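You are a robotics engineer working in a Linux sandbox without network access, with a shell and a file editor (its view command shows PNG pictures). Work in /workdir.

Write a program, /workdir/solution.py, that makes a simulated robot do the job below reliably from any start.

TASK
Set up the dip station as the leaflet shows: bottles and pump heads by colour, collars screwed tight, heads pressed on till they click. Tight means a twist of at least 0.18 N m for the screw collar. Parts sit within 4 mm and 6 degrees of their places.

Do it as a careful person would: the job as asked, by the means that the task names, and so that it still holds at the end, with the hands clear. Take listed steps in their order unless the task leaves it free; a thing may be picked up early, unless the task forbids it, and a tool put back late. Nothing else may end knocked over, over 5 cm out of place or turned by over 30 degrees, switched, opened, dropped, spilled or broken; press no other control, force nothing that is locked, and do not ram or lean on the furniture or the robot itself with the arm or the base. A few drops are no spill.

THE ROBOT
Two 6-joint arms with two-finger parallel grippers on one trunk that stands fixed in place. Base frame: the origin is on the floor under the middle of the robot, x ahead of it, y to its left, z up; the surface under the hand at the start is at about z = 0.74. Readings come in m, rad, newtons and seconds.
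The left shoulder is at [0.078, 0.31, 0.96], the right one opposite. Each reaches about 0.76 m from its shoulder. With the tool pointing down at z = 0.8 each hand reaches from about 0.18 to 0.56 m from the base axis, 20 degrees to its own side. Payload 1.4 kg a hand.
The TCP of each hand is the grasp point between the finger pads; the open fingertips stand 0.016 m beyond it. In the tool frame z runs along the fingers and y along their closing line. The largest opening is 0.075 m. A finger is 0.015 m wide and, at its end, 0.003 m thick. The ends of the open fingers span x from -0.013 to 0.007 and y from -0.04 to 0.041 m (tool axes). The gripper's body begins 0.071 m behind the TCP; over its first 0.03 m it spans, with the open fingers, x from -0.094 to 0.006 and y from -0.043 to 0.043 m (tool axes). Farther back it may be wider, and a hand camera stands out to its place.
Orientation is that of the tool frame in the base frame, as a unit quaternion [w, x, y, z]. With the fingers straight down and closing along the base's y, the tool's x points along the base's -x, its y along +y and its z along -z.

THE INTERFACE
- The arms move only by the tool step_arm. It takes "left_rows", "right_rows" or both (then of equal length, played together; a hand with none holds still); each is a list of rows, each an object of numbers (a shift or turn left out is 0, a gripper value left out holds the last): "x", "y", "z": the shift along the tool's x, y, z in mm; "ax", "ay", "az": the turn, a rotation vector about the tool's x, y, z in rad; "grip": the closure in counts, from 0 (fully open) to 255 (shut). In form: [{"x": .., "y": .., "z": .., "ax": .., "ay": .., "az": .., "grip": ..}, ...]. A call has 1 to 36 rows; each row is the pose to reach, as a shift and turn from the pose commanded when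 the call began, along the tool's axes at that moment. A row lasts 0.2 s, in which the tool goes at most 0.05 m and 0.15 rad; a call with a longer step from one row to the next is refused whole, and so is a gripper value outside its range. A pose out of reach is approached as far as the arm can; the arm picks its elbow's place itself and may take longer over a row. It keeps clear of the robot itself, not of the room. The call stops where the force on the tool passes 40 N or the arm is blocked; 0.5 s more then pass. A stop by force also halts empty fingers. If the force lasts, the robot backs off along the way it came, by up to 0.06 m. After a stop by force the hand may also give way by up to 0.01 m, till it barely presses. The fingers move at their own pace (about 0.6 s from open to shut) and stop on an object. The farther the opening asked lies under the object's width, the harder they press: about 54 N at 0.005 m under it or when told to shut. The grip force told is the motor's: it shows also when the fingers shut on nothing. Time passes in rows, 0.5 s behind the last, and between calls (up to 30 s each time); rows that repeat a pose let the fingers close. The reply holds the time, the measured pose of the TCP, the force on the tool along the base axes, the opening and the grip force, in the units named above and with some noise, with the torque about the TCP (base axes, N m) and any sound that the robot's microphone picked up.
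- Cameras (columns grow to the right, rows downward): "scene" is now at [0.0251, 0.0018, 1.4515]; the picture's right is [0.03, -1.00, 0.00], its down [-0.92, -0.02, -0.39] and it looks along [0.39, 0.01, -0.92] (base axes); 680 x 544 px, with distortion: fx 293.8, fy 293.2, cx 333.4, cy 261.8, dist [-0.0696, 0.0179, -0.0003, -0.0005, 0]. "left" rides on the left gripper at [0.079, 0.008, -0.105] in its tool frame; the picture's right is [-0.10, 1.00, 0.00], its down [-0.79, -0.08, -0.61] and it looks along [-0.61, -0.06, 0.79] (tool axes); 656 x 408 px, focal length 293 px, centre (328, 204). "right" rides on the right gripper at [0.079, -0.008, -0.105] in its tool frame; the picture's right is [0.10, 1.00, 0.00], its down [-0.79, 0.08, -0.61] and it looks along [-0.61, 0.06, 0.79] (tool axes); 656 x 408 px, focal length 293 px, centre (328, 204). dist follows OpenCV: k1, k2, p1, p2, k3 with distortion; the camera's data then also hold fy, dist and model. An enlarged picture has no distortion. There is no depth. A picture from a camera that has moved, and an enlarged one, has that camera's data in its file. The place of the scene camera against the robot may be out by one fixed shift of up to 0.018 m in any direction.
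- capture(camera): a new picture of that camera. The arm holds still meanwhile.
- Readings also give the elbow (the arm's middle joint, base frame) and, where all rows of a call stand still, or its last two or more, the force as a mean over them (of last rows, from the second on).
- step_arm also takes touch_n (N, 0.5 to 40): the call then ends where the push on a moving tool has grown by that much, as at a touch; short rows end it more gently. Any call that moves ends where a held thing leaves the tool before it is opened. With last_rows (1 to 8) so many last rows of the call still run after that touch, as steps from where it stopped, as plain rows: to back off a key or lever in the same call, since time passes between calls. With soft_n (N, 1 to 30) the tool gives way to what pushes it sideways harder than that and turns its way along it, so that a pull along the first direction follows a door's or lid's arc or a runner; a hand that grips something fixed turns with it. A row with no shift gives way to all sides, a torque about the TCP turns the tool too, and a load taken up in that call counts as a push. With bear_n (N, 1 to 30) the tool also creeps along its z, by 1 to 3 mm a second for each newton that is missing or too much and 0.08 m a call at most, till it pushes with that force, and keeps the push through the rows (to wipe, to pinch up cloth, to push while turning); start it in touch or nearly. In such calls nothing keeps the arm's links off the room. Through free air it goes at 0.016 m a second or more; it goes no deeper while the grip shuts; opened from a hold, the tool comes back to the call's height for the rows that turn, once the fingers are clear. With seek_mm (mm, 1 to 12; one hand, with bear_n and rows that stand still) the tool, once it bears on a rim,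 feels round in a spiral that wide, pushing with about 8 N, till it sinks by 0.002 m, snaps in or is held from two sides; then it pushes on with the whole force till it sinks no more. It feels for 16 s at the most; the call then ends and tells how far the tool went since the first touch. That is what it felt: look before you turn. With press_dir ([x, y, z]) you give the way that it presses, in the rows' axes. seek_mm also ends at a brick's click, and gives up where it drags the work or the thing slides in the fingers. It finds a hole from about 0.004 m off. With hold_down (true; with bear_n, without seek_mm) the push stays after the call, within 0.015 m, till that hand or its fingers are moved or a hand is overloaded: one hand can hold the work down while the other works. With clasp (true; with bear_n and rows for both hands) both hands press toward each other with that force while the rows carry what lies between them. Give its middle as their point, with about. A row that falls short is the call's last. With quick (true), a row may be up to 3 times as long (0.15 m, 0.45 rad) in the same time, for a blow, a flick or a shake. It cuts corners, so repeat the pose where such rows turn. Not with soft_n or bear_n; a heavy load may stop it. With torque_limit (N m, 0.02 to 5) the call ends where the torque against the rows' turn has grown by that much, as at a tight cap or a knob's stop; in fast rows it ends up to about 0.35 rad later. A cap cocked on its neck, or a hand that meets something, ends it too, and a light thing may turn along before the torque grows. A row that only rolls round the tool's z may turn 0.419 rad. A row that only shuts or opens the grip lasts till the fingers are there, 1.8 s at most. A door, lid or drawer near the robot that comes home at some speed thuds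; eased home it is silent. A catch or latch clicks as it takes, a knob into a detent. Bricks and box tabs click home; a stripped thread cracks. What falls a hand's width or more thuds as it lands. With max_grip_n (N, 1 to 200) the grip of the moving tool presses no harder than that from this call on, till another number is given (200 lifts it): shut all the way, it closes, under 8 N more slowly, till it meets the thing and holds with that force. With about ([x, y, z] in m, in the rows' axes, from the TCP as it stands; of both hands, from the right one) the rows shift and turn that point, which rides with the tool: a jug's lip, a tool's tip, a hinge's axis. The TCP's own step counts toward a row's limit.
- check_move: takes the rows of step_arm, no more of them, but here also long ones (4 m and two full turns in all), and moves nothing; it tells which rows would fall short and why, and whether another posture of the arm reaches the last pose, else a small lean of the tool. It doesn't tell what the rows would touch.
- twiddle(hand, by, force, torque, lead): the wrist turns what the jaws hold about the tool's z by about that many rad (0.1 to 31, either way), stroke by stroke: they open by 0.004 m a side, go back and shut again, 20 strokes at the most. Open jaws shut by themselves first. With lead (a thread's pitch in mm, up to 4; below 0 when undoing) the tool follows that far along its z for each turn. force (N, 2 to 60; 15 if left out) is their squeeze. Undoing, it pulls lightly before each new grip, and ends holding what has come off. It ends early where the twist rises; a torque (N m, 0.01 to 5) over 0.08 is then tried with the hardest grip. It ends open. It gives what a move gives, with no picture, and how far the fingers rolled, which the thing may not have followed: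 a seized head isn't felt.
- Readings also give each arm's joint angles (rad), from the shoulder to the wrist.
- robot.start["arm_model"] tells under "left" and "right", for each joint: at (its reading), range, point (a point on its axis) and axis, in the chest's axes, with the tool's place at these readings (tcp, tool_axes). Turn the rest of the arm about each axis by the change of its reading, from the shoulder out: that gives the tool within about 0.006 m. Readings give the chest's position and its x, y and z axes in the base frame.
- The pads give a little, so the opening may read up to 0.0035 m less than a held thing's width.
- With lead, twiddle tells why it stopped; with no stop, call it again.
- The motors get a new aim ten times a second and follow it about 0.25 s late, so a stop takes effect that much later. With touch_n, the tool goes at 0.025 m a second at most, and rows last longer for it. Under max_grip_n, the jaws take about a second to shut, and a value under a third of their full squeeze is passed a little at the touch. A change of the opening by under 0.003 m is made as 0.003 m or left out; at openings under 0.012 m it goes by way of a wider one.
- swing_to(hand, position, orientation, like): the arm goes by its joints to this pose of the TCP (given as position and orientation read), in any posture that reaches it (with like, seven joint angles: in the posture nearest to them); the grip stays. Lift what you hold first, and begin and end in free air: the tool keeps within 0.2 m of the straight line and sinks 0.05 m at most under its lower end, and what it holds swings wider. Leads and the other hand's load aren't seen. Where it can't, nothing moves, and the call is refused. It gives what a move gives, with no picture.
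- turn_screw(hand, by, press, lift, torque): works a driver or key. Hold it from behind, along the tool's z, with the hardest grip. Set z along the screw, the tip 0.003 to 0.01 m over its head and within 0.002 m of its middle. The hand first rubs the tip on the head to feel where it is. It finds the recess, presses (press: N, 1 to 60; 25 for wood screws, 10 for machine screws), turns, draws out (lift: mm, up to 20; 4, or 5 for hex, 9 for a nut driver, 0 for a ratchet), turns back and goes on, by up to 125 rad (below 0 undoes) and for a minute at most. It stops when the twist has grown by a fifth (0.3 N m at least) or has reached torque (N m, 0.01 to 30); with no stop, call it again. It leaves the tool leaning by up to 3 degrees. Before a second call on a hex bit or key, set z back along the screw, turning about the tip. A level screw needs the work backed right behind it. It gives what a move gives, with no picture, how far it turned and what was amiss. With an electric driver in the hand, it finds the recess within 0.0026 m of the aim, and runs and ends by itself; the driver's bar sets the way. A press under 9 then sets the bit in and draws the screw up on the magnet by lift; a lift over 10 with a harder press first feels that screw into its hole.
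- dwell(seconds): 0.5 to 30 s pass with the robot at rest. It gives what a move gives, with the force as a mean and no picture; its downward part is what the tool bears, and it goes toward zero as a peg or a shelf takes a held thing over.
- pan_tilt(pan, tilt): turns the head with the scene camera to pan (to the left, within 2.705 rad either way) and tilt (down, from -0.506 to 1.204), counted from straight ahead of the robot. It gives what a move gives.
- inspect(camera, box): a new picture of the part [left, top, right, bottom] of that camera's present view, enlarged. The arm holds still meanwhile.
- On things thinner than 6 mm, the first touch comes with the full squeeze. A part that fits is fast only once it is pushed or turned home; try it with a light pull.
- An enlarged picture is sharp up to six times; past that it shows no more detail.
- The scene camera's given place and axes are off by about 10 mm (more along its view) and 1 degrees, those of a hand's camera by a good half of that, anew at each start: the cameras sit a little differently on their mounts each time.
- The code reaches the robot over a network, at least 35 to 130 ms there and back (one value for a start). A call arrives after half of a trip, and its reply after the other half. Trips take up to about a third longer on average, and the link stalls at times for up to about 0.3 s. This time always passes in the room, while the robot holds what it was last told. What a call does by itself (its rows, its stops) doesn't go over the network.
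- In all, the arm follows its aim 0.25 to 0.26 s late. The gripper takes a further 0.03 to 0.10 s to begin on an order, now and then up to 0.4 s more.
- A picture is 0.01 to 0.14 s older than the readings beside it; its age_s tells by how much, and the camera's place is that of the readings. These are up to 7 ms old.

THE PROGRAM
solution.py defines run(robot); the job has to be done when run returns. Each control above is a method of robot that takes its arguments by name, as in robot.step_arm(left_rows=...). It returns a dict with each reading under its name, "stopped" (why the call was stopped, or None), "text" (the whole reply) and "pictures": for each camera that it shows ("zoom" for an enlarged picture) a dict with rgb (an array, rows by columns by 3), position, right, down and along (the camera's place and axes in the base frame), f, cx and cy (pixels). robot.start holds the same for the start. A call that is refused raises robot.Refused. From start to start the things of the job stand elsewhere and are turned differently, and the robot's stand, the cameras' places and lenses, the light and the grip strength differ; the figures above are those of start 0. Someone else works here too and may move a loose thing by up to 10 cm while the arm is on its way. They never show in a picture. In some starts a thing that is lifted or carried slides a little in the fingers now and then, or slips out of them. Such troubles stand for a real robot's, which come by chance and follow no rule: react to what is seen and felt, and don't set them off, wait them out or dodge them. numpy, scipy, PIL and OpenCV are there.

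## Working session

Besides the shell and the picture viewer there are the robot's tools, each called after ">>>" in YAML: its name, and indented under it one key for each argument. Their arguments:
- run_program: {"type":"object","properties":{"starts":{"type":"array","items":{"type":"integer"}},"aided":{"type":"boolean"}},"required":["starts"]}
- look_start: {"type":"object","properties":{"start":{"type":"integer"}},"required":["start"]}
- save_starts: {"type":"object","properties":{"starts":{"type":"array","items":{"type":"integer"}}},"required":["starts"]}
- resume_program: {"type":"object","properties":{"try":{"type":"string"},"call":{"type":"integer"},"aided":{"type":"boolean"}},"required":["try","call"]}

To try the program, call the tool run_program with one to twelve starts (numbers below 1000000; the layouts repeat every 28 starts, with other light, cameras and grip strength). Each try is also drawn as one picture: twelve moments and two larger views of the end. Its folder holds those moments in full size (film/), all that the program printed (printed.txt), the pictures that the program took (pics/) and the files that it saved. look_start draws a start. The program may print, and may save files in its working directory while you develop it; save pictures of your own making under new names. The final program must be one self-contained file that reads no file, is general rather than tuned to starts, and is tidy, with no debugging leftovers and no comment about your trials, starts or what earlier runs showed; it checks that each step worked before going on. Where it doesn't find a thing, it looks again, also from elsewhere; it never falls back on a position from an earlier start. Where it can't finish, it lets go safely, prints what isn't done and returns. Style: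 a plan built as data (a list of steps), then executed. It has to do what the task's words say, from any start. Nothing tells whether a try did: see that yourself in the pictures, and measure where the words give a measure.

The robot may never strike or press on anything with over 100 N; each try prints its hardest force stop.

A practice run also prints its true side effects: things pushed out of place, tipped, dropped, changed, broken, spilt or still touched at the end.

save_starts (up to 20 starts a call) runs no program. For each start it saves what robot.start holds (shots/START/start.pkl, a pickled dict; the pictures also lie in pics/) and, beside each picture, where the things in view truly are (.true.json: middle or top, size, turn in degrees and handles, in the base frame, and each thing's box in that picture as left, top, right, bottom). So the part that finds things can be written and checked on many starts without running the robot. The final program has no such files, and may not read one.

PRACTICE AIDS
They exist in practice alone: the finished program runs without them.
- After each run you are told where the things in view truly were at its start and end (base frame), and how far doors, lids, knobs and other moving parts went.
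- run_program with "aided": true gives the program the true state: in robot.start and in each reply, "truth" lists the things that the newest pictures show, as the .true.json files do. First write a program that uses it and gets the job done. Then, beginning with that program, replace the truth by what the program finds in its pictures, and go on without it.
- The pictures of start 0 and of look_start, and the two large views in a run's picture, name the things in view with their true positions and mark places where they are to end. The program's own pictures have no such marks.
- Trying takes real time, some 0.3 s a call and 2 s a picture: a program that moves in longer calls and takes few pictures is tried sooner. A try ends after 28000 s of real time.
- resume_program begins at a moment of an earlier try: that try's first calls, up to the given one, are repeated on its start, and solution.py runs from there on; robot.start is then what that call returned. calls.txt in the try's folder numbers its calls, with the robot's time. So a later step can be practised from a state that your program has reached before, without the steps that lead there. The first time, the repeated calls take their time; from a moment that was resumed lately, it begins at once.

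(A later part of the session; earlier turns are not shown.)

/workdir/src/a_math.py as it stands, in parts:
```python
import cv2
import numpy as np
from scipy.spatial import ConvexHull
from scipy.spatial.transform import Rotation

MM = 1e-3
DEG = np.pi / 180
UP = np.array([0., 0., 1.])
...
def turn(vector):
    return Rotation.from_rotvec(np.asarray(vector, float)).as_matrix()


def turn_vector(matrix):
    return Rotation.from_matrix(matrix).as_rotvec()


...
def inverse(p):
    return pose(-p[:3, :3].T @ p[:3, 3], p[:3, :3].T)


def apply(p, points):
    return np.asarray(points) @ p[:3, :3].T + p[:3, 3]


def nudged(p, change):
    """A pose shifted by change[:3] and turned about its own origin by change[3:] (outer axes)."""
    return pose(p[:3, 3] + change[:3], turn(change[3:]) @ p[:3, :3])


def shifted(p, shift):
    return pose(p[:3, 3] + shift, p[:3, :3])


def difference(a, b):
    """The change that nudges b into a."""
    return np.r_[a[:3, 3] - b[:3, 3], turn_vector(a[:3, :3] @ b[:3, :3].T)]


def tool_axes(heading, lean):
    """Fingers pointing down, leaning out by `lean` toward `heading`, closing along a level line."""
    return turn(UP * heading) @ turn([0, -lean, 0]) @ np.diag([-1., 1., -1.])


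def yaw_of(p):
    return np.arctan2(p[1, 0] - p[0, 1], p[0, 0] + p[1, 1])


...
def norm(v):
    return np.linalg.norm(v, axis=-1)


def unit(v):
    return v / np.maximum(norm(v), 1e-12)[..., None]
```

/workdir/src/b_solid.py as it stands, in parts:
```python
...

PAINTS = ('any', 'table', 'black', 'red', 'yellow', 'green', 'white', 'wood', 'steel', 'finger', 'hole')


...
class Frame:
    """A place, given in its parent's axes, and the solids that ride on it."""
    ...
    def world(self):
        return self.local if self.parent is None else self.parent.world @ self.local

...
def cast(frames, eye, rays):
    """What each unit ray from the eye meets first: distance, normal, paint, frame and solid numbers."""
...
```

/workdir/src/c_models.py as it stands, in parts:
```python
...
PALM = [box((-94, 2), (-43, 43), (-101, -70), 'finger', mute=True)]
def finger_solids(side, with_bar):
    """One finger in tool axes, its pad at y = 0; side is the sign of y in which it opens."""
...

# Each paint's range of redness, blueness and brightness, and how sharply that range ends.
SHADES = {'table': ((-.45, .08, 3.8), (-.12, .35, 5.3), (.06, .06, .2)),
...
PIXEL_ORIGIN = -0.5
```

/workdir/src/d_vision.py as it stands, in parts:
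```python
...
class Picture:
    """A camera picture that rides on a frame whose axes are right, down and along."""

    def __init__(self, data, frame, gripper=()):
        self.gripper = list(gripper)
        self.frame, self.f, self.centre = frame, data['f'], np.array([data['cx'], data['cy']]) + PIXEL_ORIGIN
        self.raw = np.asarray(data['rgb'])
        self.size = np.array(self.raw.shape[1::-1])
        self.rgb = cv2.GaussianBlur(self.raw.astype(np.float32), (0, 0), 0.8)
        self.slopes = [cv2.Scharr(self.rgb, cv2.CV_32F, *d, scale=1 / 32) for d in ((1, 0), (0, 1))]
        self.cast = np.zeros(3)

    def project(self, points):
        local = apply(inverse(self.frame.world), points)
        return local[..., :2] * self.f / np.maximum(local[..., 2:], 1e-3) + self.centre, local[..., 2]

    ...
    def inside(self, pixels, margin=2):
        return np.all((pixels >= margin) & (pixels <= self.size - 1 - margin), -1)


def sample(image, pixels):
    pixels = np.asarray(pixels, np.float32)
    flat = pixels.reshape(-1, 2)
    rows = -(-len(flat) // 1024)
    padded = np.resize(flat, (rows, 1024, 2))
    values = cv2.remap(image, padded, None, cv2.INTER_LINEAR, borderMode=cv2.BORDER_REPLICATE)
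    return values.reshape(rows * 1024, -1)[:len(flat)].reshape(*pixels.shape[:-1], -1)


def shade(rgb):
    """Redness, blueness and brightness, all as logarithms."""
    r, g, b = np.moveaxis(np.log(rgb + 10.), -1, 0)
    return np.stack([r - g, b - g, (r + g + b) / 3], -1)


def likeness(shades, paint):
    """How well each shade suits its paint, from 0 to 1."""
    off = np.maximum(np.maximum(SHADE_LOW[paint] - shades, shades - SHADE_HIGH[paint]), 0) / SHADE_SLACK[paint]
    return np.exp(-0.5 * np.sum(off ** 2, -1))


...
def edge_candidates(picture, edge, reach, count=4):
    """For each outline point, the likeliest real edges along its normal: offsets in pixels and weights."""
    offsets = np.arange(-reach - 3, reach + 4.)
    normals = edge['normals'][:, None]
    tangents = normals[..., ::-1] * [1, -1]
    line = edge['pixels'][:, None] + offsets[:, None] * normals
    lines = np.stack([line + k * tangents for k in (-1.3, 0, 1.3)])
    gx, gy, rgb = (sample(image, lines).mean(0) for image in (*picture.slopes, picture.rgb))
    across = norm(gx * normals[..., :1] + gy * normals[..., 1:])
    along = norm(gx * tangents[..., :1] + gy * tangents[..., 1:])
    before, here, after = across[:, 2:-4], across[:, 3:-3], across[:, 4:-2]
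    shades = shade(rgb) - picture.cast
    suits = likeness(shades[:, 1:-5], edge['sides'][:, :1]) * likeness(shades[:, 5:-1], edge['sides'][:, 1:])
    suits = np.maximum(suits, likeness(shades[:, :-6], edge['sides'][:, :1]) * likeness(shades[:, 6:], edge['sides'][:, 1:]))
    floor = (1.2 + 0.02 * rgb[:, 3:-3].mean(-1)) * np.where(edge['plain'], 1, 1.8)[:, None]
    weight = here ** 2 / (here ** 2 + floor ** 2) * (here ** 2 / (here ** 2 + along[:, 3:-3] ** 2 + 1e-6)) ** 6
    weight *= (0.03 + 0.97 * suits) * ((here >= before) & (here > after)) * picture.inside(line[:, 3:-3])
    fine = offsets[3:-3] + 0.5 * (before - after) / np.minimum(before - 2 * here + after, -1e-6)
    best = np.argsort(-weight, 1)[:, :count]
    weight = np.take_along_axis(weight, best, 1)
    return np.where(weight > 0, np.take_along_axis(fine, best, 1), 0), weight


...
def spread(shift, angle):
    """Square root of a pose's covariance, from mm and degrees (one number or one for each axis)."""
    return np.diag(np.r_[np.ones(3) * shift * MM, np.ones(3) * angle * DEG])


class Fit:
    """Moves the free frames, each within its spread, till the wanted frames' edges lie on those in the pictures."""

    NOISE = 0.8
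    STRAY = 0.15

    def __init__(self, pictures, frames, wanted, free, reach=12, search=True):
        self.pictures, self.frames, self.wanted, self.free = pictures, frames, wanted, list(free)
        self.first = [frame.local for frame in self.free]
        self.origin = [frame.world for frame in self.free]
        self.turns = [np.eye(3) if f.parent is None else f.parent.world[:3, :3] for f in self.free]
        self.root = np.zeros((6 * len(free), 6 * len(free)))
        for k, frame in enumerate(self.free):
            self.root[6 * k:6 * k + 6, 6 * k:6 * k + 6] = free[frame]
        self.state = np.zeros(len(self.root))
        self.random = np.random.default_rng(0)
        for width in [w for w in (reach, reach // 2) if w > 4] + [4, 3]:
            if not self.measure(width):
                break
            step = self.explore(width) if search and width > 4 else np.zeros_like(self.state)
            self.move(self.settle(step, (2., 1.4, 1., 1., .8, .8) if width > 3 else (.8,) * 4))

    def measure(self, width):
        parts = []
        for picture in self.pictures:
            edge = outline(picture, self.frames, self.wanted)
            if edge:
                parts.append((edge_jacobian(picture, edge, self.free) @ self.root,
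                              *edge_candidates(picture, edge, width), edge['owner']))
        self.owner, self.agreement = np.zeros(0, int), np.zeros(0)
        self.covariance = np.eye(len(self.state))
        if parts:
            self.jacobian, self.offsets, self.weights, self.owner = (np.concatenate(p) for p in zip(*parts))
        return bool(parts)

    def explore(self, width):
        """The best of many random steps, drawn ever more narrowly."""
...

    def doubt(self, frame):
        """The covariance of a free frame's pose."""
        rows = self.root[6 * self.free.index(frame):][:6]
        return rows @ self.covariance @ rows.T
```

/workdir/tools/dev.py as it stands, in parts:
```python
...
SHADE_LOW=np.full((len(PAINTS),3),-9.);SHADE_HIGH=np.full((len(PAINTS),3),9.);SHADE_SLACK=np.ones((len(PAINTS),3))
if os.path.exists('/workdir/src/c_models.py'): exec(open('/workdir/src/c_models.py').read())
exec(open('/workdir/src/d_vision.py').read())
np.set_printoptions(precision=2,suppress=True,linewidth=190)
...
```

```bash
cd /workdir && python - <<'EOF'
import re
p='src/c_models.py';s=open(p).read()
i=s.index("# Each paint's range")
s=s[:i]+'''# Each paint's range of redness, blueness and brightness against the grey fingers, and how sharply that range ends.
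SHADES = {'table': ((-.24, .1, 3.9), (-.12, .24, 5.5), (.04, .04, .2)),
          'black': ((-.09, -.05, 2.3), (.03, .1, 4.5), (.04, .04, .2)),
          'finger': ((-.07, -.05, 2.5), (.04, .08, 4.6), (.04, .04, .2)),
          'red': ((.6, -.45, 3), (2, .3, 5.2), (.2, .2, .2)),
          'yellow': ((.12, -2.8, 3), (.5, -.75, 5.3), (.08, .2, .2)),
          'green': ((-1.4, -1, 3), (-.4, -.2, 5.1), (.12, .1, .2)),
          'white': ((-.06, -.13, 4.3), (.07, .05, 5.8), (.04, .04, .2)),
          'steel': ((-.2, -.2, 3.5), (.08, .2, 5.8), (.04, .04, .2)),
          'wood': ((.13, -.55, 3.6), (.35, -.22, 5.2), (.06, .08, .2))}
SHADE_LOW, SHADE_HIGH, SHADE_SLACK = (
    np.array([SHADES.get(paint, ((-9,) * 3, (9,) * 3, (1,) * 3))[k] for paint in PAINTS], float) for k in range(3))
FINGER_BRIGHTNESS = 4.25
'''
open(p,'w').write(s)

p='src/d_vision.py';s=open(p).read()
s=s.replace('''    def __init__(self, data, frame, gripper=()):
        self.gripper = list(gripper)
        self.frame, self.f, self.centre = frame, data['f'], np.array([data['cx'], data['cy']]) + PIXEL_ORIGIN
        self.raw = np.asarray(data['rgb'])
''','''    def __init__(self, data, frame, gripper, tint):
        self.frame, self.gripper, self.tint = frame, gripper, tint
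        self.f, self.centre = data['f'], np.array([data['cx'], data['cy']]) - 0.5
        self.raw = np.asarray(data['rgb'])
''').replace("        self.cast = np.zeros(3)\n","").replace("picture.cast","picture.tint")
s=s.replace('''        return np.all((pixels >= margin) & (pixels <= self.size - 1 - margin), -1)
''','''        return np.all((pixels >= margin) & (pixels <= self.size - 1 - margin), -1)

    def covered(self, frames):
        """A mask of the pixels that these frames' solids cover."""
        mask = np.zeros(self.raw.shape[:2], np.uint8)
        for frame in frames:
            for solid in frame.solids:
                pixels, depth = self.project(apply(frame.world, solid.points))
                if np.sum(depth > 0.005) > 2:
                    cv2.fillConvexPoly(mask, cv2.convexHull(pixels[depth > 0.005].round().astype(np.int32)), 1)
        return mask
''')
i=s.index('class Fit:');j=s.index('    def measure(self, width):')
s=s[:i]+'''class Fit:
    """Moves the free frames, within the root of their covariance, till the wanted edges lie on those in the pictures."""

    NOISE = 0.9
    STRAY = 0.15

    def __init__(self, pictures, frames, wanted, free, root):
        self.pictures, self.frames, self.wanted, self.free, self.root = pictures, frames, wanted, free, root
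        self.first = [frame.local for frame in free]
        self.turns = [np.eye(3) if f.parent is None else f.parent.world[:3, :3] for f in free]
        self.state = np.zeros(len(root))
        self.random = np.random.default_rng(0)
        if not self.measure(3):
            return
        reach = int(min(3 * np.percentile(norm(self.jacobian), 80), 50))
        for width in [w for w in (reach, reach // 2, reach // 4) if w > 4] + [4, 3]:
            if not self.measure(width):
                break
            step = self.explore(width) if width > 4 else np.zeros_like(self.state)
            self.move(self.settle(step, (2., 1.4, 1., 1., .8, .8) if width > 3 else (.8,) * 4))

'''+s[j:]
i=s.index('    def doubt(self, frame):')
s=s[:i].rstrip()+'''


def paint_match(picture, frames, thing):
    """How well the picture's colours suit the thing where it should show, and which share of it shows."""
    pixels, depth = picture.project(apply(thing.world, np.vstack([solid.points for solid in thing.solids])))
    if depth.min() < 0.005:
        return 0., 0.
    grid = np.random.default_rng(0).uniform(pixels.min(0), pixels.max(0), (600, 2))
    eye, rays = picture.frame.position, picture.rays(grid)
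    whole = np.sum(cast([thing], eye, rays)[3] == 0)
    _, _, paint, owner, _ = cast([thing] + [f for f in frames + picture.gripper if f is not thing], eye, rays)
    shows = (owner == 0) & picture.inside(grid)
    if not shows.any():
        return 0., 0.
    shades = shade(sample(picture.rgb, grid[shows])) - picture.tint
    return likeness(shades, paint[shows]).mean(), shows.sum() / whole


def paint_marks(picture, solids, place):
    """Points on a thing at this place with the paint that shows there, and points just beside it with paint -1."""
    model, eye = Frame('', solids, place), picture.frame.position
    corners = apply(place, np.vstack([solid.points for solid in solids]))
    sight = unit(corners.mean(0) - eye)
    right = unit(np.cross(sight, UP + 0.01))
    across = np.array([right, np.cross(sight, right)])
    flat = (corners - corners.mean(0)) @ across.T
    step = np.sqrt(np.prod(np.ptp(flat, axis=0)) / 160)
    grid = np.stack(np.meshgrid(*(np.arange(low - 2.5 * step, high + 2.5 * step, step)
                                  for low, high in zip(flat.min(0), flat.max(0)))), -1)
    rays = unit(corners.mean(0) + grid.reshape(-1, 2) @ across - eye)
    distance, _, paint, owner, _ = cast([model], eye, rays)
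    gap, nearest = distance_transform_edt((owner < 0).reshape(grid.shape[:2]), return_indices=True)
    distance = distance[np.ravel_multi_index(nearest, grid.shape[:2]).ravel()]
    keep = np.where(owner < 0, np.abs(gap.ravel() - 2) < 0.5, paint != PAINTS.index('hole'))
    return (eye + rays * distance[:, None] - place[:3, 3])[keep], np.where(owner < 0, -1, paint)[keep]


def scan(picture, solids, rests, known, centre, span, count=3):
    """The likeliest poses, by colour, of a thing that lies in one of these rests within a span round a centre."""
    cell, level, border = 4 * MM, 8 * MM, 45
    shades = shade(picture.rgb) - picture.tint
    open_view = 1 - picture.covered(known + picture.gripper)
    table = likeness(shades, PAINTS.index('table'))
    contrast = {paint: likeness(shades, paint) - table for paint in {s.paint for s in solids if s.paint in TELLING}}
    contrast[-1] = -np.max(list(contrast.values()), 0)
    contrast = {paint: (image * open_view).astype(np.float32) for paint, image in contrast.items()}
    sx, sy = (np.asarray(span) / cell).astype(int)
    cells = np.stack(np.meshgrid(np.arange(-sx - border, sx + border + 1), np.arange(-sy - border, sy + border + 1),
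                                 [0], indexing='ij'), -1)[:, :, 0] * cell + centre
    layers, scores = {}, []
    for rest in rests:
        marks, paints = paint_marks(picture, solids, shifted(rest, centre))
        score = np.zeros((2 * sx + 1, 2 * sy + 1), np.float32)
        for mark, paint in zip(marks + rest[:3, 3], paints):
            if paint in contrast:
                key = paint, round(mark[2] / level)
                if key not in layers:
                    pixels, depth = picture.project(cells + UP * key[1] * level)
                    layers[key] = sample(contrast[paint], pixels)[..., 0] * picture.inside(pixels) * (depth > 0)
                i, j = np.round(mark[:2] / cell).astype(int) + border
                weight = 0.3 / np.sum(paints < 0) if paint < 0 else 0.7 / np.sum(paints >= 0)
                score += weight * layers[key][i:i + 2 * sx + 1, j:j + 2 * sy + 1]
        scores.append(score)
    scores, found = np.array(scores), []
    for _ in range(count):
        k, i, j = np.unravel_index(scores.argmax(), scores.shape)
        if scores[k, i, j] < 0.25:
            break
        found.append(shifted(rests[k], cells[i + border, j + border]))
        scores[k, max(i - 5, 0):i + 6, max(j - 5, 0):j + 6] = 0
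    return found
'''
open(p,'w').write(s)
p='src/a_math.py';s=open(p).read()
s=s.replace('''import cv2
import numpy as np
from scipy.spatial import ConvexHull
''','''from collections import namedtuple
from itertools import permutations

import cv2
import numpy as np
from scipy.linalg import block_diag
from scipy.ndimage import distance_transform_edt
from scipy.spatial import ConvexHull
''')
open(p,'w').write(s)
p='src/b_solid.py';s=open(p).read()
s=s.replace('''PAINTS = ('any', 'table', 'black', 'red', 'yellow', 'green', 'white', 'wood', 'steel', 'finger', 'hole')
''','''PAINTS = ('any', 'hole', 'table', 'finger', 'black', 'red', 'yellow', 'green', 'white', 'wood', 'steel')
TELLING = range(PAINTS.index('black'), len(PAINTS))
''')
open(p,'w').write(s)
EOF
cat > src/e_arm.py <<'EOF'


# ---------------------------------------------------------------- arms

JOINTS = [0, 1, 3, 4, 5, 6]
FRICTION = np.array([1.2, 5.5, 1.5, 11, 10, 7.5]) * 1e-3
FULL_OPENING = 75 * MM


class Trouble(Exception):
    """A step didn't work; it may be tried again."""


class Linkage:
    """An arm as the robot describes it: a turning base, three parallel joints, a wrist swing and a roll."""

    def __init__(self, model, chest):
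        points = apply(chest, np.array(model['point'])[JOINTS])
        swing = chest[:3, :3] @ unit(np.array(model['axis'])[JOINTS[4]])
        tool = chest @ pose(model['tcp'], Rotation.from_matrix(np.array(model['tool_axes']).T).as_matrix())
        wrist = points[4] + swing * ((points[5] - points[4]) @ swing)
        self.base = np.r_[points[0, :2], points[1, 2]]
        self.lengths = norm(np.diff([self.base, *points[1:4], wrist], axis=0))
        self.wrist = apply(inverse(tool), wrist)
        zero = self.angles(tool[None])[0] - np.array(model['at'])[JOINTS]
        self.limits = np.array(model['range'])[JOINTS].T + zero

    def reach(self, angles):
        """Tool poses for rows of joint angles, and the places of shoulder, elbow, wrist pitch and wrist."""
        slopes = np.c_[np.full(len(angles), np.pi / 2), np.cumsum(angles[:, 1:4], 1)]
        out = np.c_[np.cos(angles[:, 0]), np.sin(angles[:, 0]), np.zeros(len(angles))]
        links = np.sin(slopes)[..., None] * out[:, None] + np.cos(slopes)[..., None] * UP
        joints = self.base + np.cumsum(links * self.lengths[:, None], 1)
        poses = np.tile(np.eye(4), (len(angles), 1, 1))
        poses[:, :3, :3] = Rotation.from_euler('ZYX', np.c_[angles[:, 0], slopes[:, 3], angles[:, 4]]).as_matrix() @ \
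            turn(angles[:, 5:] * UP)
        poses[:, :3, 3] = joints[:, 3] - poses[:, :3, :3] @ self.wrist
        return poses, joints

    def angles(self, poses):
        """Joint angles for tool poses; the elbow is straight for those out of reach."""
        inset, upper, lower, last = self.lengths
        wrist = poses[:, :3, 3] + poses[:, :3, :3] @ self.wrist - self.base
        heading = np.arctan2(wrist[:, 1], wrist[:, 0])
        axes = turn(-heading[:, None] * UP) @ poses[:, :3, :3]
        slope = np.arctan2(axes[:, 0, 2], axes[:, 2, 2]) % (2 * np.pi)
        out, up = norm(wrist[:, :2]) - inset - last * np.sin(slope), wrist[:, 2] - last * np.cos(slope)
        bend = np.arccos(np.clip((out ** 2 + up ** 2 - upper ** 2 - lower ** 2) / (2 * upper * lower), -1, 1))
        shoulder = np.arctan2(out, up) - np.arctan2(lower * np.sin(bend), upper + lower * np.cos(bend))
        return np.c_[heading, shoulder, bend, slope - shoulder - bend, -np.arcsin(np.clip(axes[:, 1, 2], -1, 1)),
                     np.arctan2(axes[:, 1, 0], axes[:, 1, 1])]

    def room(self, angles):
        """How far each posture is from a joint's limit or a straight elbow, in rad."""
        limit = np.minimum(angles - self.limits[0], self.limits[1] - angles).min(1)
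        return np.minimum(limit, np.minimum((angles[:, 2] - 0.2) / 2, 1.3 - np.abs(angles[:, 4])))

    def sag(self, angles, calibration):
        """What the joints truly stand beyond their readings: an offset, and a give under the arm's weight."""
        poses, joints = self.reach(angles)
        out = poses[:, None, :3, 3] - joints
        side = np.c_[-np.sin(angles[:, 0]), np.cos(angles[:, 0]), np.zeros(len(angles))]
        axes = np.stack([side, side, side, unit(np.cross(side, joints[:, 3] - joints[:, 2]))], 1)
        return calibration[:6] - np.pad(np.cross(axes, out)[..., 2] * calibration[6:10], ((0, 0), (1, 1)))

    def true_poses(self, angles, calibration):
        base, tool = self.misplacement(calibration)
        return base @ self.reach(angles + self.sag(angles, calibration))[0] @ tool

    def read_angles(self, poses, calibration):
        """The joint readings at which the tool truly stands at these poses."""
        base, tool = self.misplacement(calibration)
        angles = self.angles(inverse(base) @ poses @ inverse(tool))
        readings = angles - self.sag(angles - calibration[:6], calibration)
        readings[angles[:, 2] == 0, 2] = 0
        return readings

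    def misplacement(self, calibration):
        return nudged(pose(self.base), calibration[10:16]) @ pose(-self.base), nudged(np.eye(4), calibration[16:])

    def sensitivity(self, angles, calibration):
        """How the true pose changes with each number of the calibration."""
        here = self.true_poses(angles[None], calibration)[0]
        return np.array([difference(self.true_poses(angles[None], calibration + step)[0], here)
                         for step in np.eye(len(calibration)) * 1e-5]).T / 1e-5

    def calibration_spread(self):
        """Joint offsets, gives, and misplacements of base and tool; the base makes up for the offsets near the robot."""
        root = block_diag(np.diag([.7, 1, 1, 3.5, 2.5, 3]) * DEG, np.eye(4) * 0.025, spread((5, 5, 8), .5), spread(1, .25))
        home = self.angles(pose(self.base + [.26, 0, .05], tool_axes(0, 0))[None])[0]
        root[10:13, :10] = -self.sensitivity(home, np.zeros(len(root)))[:3, :10] @ root[:10, :10]
        return root


class Belief:
    """The joint covariance of all that is estimated, in named blocks."""

    def __init__(self):
        self.blocks, self.covariance = {}, np.zeros((0, 0))

    def loosen(self, key, root, keep=1.):
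        """Scales what is known about a block by keep, and adds doubt."""
        if key not in self.blocks:
            self.blocks[key] = slice(len(self.covariance), len(self.covariance) + len(root))
            self.covariance = np.pad(self.covariance, (0, len(root)))
        block = self.blocks[key]
        self.covariance[block] *= keep
        self.covariance[:, block] *= keep
        self.covariance[block, block] += root @ root.T

    def rows(self, parts):
        """A pose's change as a linear map of the whole state, from its map of each block."""
        out = np.zeros((6, len(self.covariance)))
        for key, part in parts.items():
            out[:, self.blocks[key]] = part
        return out


class Hand:
    """One arm: where its tool truly is, and how to move it there."""

    SLACK = spread(0.9, 0.15)

    def __init__(self, robot, side, belief, hands):
        self.robot, self.side, self.belief, self.hands = robot, side, belief, hands
        start = robot.start
        self.sign = 1 if side == 'left' else -1
        self.linkage = Linkage(start['arm_model'][side], pose(start['chest position'], np.array(start['chest axes']).T))
        self.frame = Frame(side, PALM)
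        self.fingers = [Frame('finger', finger_solids(s, s == self.sign), parent=self.frame) for s in (1, -1)]
        data = start['pictures'][side]
        camera = pose(data['position'], Rotation.from_matrix(np.array([data['right'], data['down'], data['along']]).T).as_matrix())
        self.camera = Frame('camera', local=inverse(self.told_pose(start)) @ camera, parent=self.frame)
        self.tint, self.held = np.zeros(3), None
        root = self.linkage.calibration_spread()
        self.calibration, self.slack = np.zeros(len(root)), np.zeros(6)
        belief.loosen(self, root)
        belief.loosen(self.frame, self.SLACK)
        self.angles = self.aim = self.linkage.angles(self.told_pose(start)[None])[0]
        self.read(start)

    @property
    def pose(self):
        return self.frame.local

    def told_pose(self, reply):
        w, x, y, z = reply[self.side + '_orientation']
        return pose(reply[self.side + '_position'], Rotation.from_quat([x, y, z, w]).as_matrix())

    def read(self, reply):
        angles = self.linkage.angles(self.told_pose(reply)[None])[0]
        keep = np.exp(-np.abs(angles - self.angles).max() / 0.25)
        self.belief.loosen(self.frame, self.SLACK * np.sqrt(1 - keep ** 2), keep)
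        self.angles, self.slack = angles, self.slack * keep
        self.frame.local = nudged(self.linkage.true_poses(angles[None], self.calibration)[0], self.slack)
        self.opening = reply[self.side + '_opening']
        self.force = np.array(reply.get(self.side + '_mean force', reply[self.side + '_force']), float)
        self.torque = np.array(reply[self.side + '_torque'], float)
        for finger, side in zip(self.fingers, (1, -1)):
            finger.local = pose([0, side * self.opening / 2, 0])

    def correct(self, change, seen):
        """Takes in a change of the calibration; what it doesn't explain of the pose seen counts as slack."""
        self.calibration = self.calibration + change
        self.slack = difference(seen, self.linkage.true_poses(self.angles[None], self.calibration)[0])
        self.frame.local = seen

    def call(self, name, **arguments):
        try:
            reply = getattr(self.robot, name)(**arguments)
        except self.robot.Refused as refusal:
            raise Trouble(f'the robot refused a call: {refusal}') from None
        for hand in self.hands:
            hand.read(reply)
        return reply

    def picture(self, data=None):
        data = data or self.call('capture', camera=self.side)['pictures'][self.side]
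        fingers = [Frame('finger', f.solids, f.local, self.frame) for f in self.fingers]
        return Picture(data, self.camera, [self.frame] + fingers, self.tint)

    def postures(self, poses):
        return self.linkage.read_angles(np.asarray(poses), self.calibration)

    def follow(self, path, opening=None, pressing=False, rest=1, **options):
        """Plays true tool poses, leading each joint by its friction. With pressing, the present push is kept."""
        lag = self.aim - self.angles
        lead = np.clip(lag / FRICTION, -1, 1)
        push = lag - lead * FRICTION if pressing else 0
        self.aim = self.angles + lead * FRICTION + push
        aims, last = [], self.angles
        for angles in self.postures([nudged(p, -self.slack) for p in path]):
            lead, last = np.clip(lead + (angles - last) / 0.003, -1, 1), angles
            aims.append(angles + lead * FRICTION + push)
        return self.play(aims + aims[-1:] * rest, opening, **options)

    def play(self, aims, opening=None, **options):
        """Plays joint aims as rows, until a call is stopped."""
        for first in range(0, len(aims), 36):
            start, *poses = self.linkage.reach(np.array([self.aim, *aims[first:first + 36]]))[0]
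            steps = [difference(inverse(start) @ p, np.eye(4)) * [1e3, 1e3, 1e3, 1, 1, 1] for p in poses]
            rows = [dict(zip(('x', 'y', 'z', 'ax', 'ay', 'az'), map(float, step))) for step in steps]
            if opening is not None:
                rows[0]['grip'] = int(np.clip(255 * (1 - opening / FULL_OPENING), 0, 255))
            if 'bear_n' in options:
                options['press_dir'] = [float(v) for v in -start[2, :3]]
            reply = self.call('step_arm', **{self.side + '_rows': rows}, **options)
            self.aim = self.angles if reply['stopped'] else aims[first + len(rows) - 1]
            if reply['stopped']:
                break
        return reply

    def still(self, rows=1, opening=None, **options):
        return self.play([self.aim] * rows, opening, **options)

    def move(self, goal, step=0.02, **options):
        return self.follow(between(self.pose, goal, step), **options)

    def settle(self, goal, tolerance=0.8 * MM, tries=5):
        """Brings the tool, or the foot of what it holds, onto a goal close by. Returns the miss that is left."""
        point = self.held.local if self.held else np.eye(4)
        for attempt in range(tries + 1):
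            miss = difference(goal @ point, self.pose @ point)
            if attempt == tries or norm(miss * [1, 1, .5, .06, .06, .06]) < tolerance:
                return miss
            self.move(goal, rest=0)


def between(a, b, step, long_way=False):
    """Poses on the straight way from a to b, b included; the turn about the upright is made apart from the rest."""
    spin = yaw_of(b[:3, :3] @ a[:3, :3].T)
    lean = turn_vector(turn(-UP * spin) @ b[:3, :3] @ a[:3, :3].T)
    spin -= long_way * np.sign(spin) * 2 * np.pi
    count = int(max(norm(b[:3, 3] - a[:3, 3]), 0.3 * (abs(spin) + norm(lean))) / step) + 1
    shares = np.arange(1, count + 1)[:, None] / count
    poses = np.tile(np.eye(4), (count, 1, 1))
    poses[:, :3, 3] = a[:3, 3] + shares * (b[:3, 3] - a[:3, 3])
    poses[:, :3, :3] = turn(shares * spin * UP) @ turn(shares * lean) @ a[:3, :3]
    return poses
EOF
ls runs/006_start0/film; cat runs/006_start0/calls.txt | tail -3 | cut -c1-300
```

```text
00_0s.png
01_17s.png
02_28s.png
03_44s.png
04_60s.png
05_71s.png
06_87s.png
07_97s.png
08_115s.png
09_136s.png
10_153s.png
11_172s.png
188 169.0 s step_arm
189 170.2 s step_arm
190 172.1 s step_arm
```

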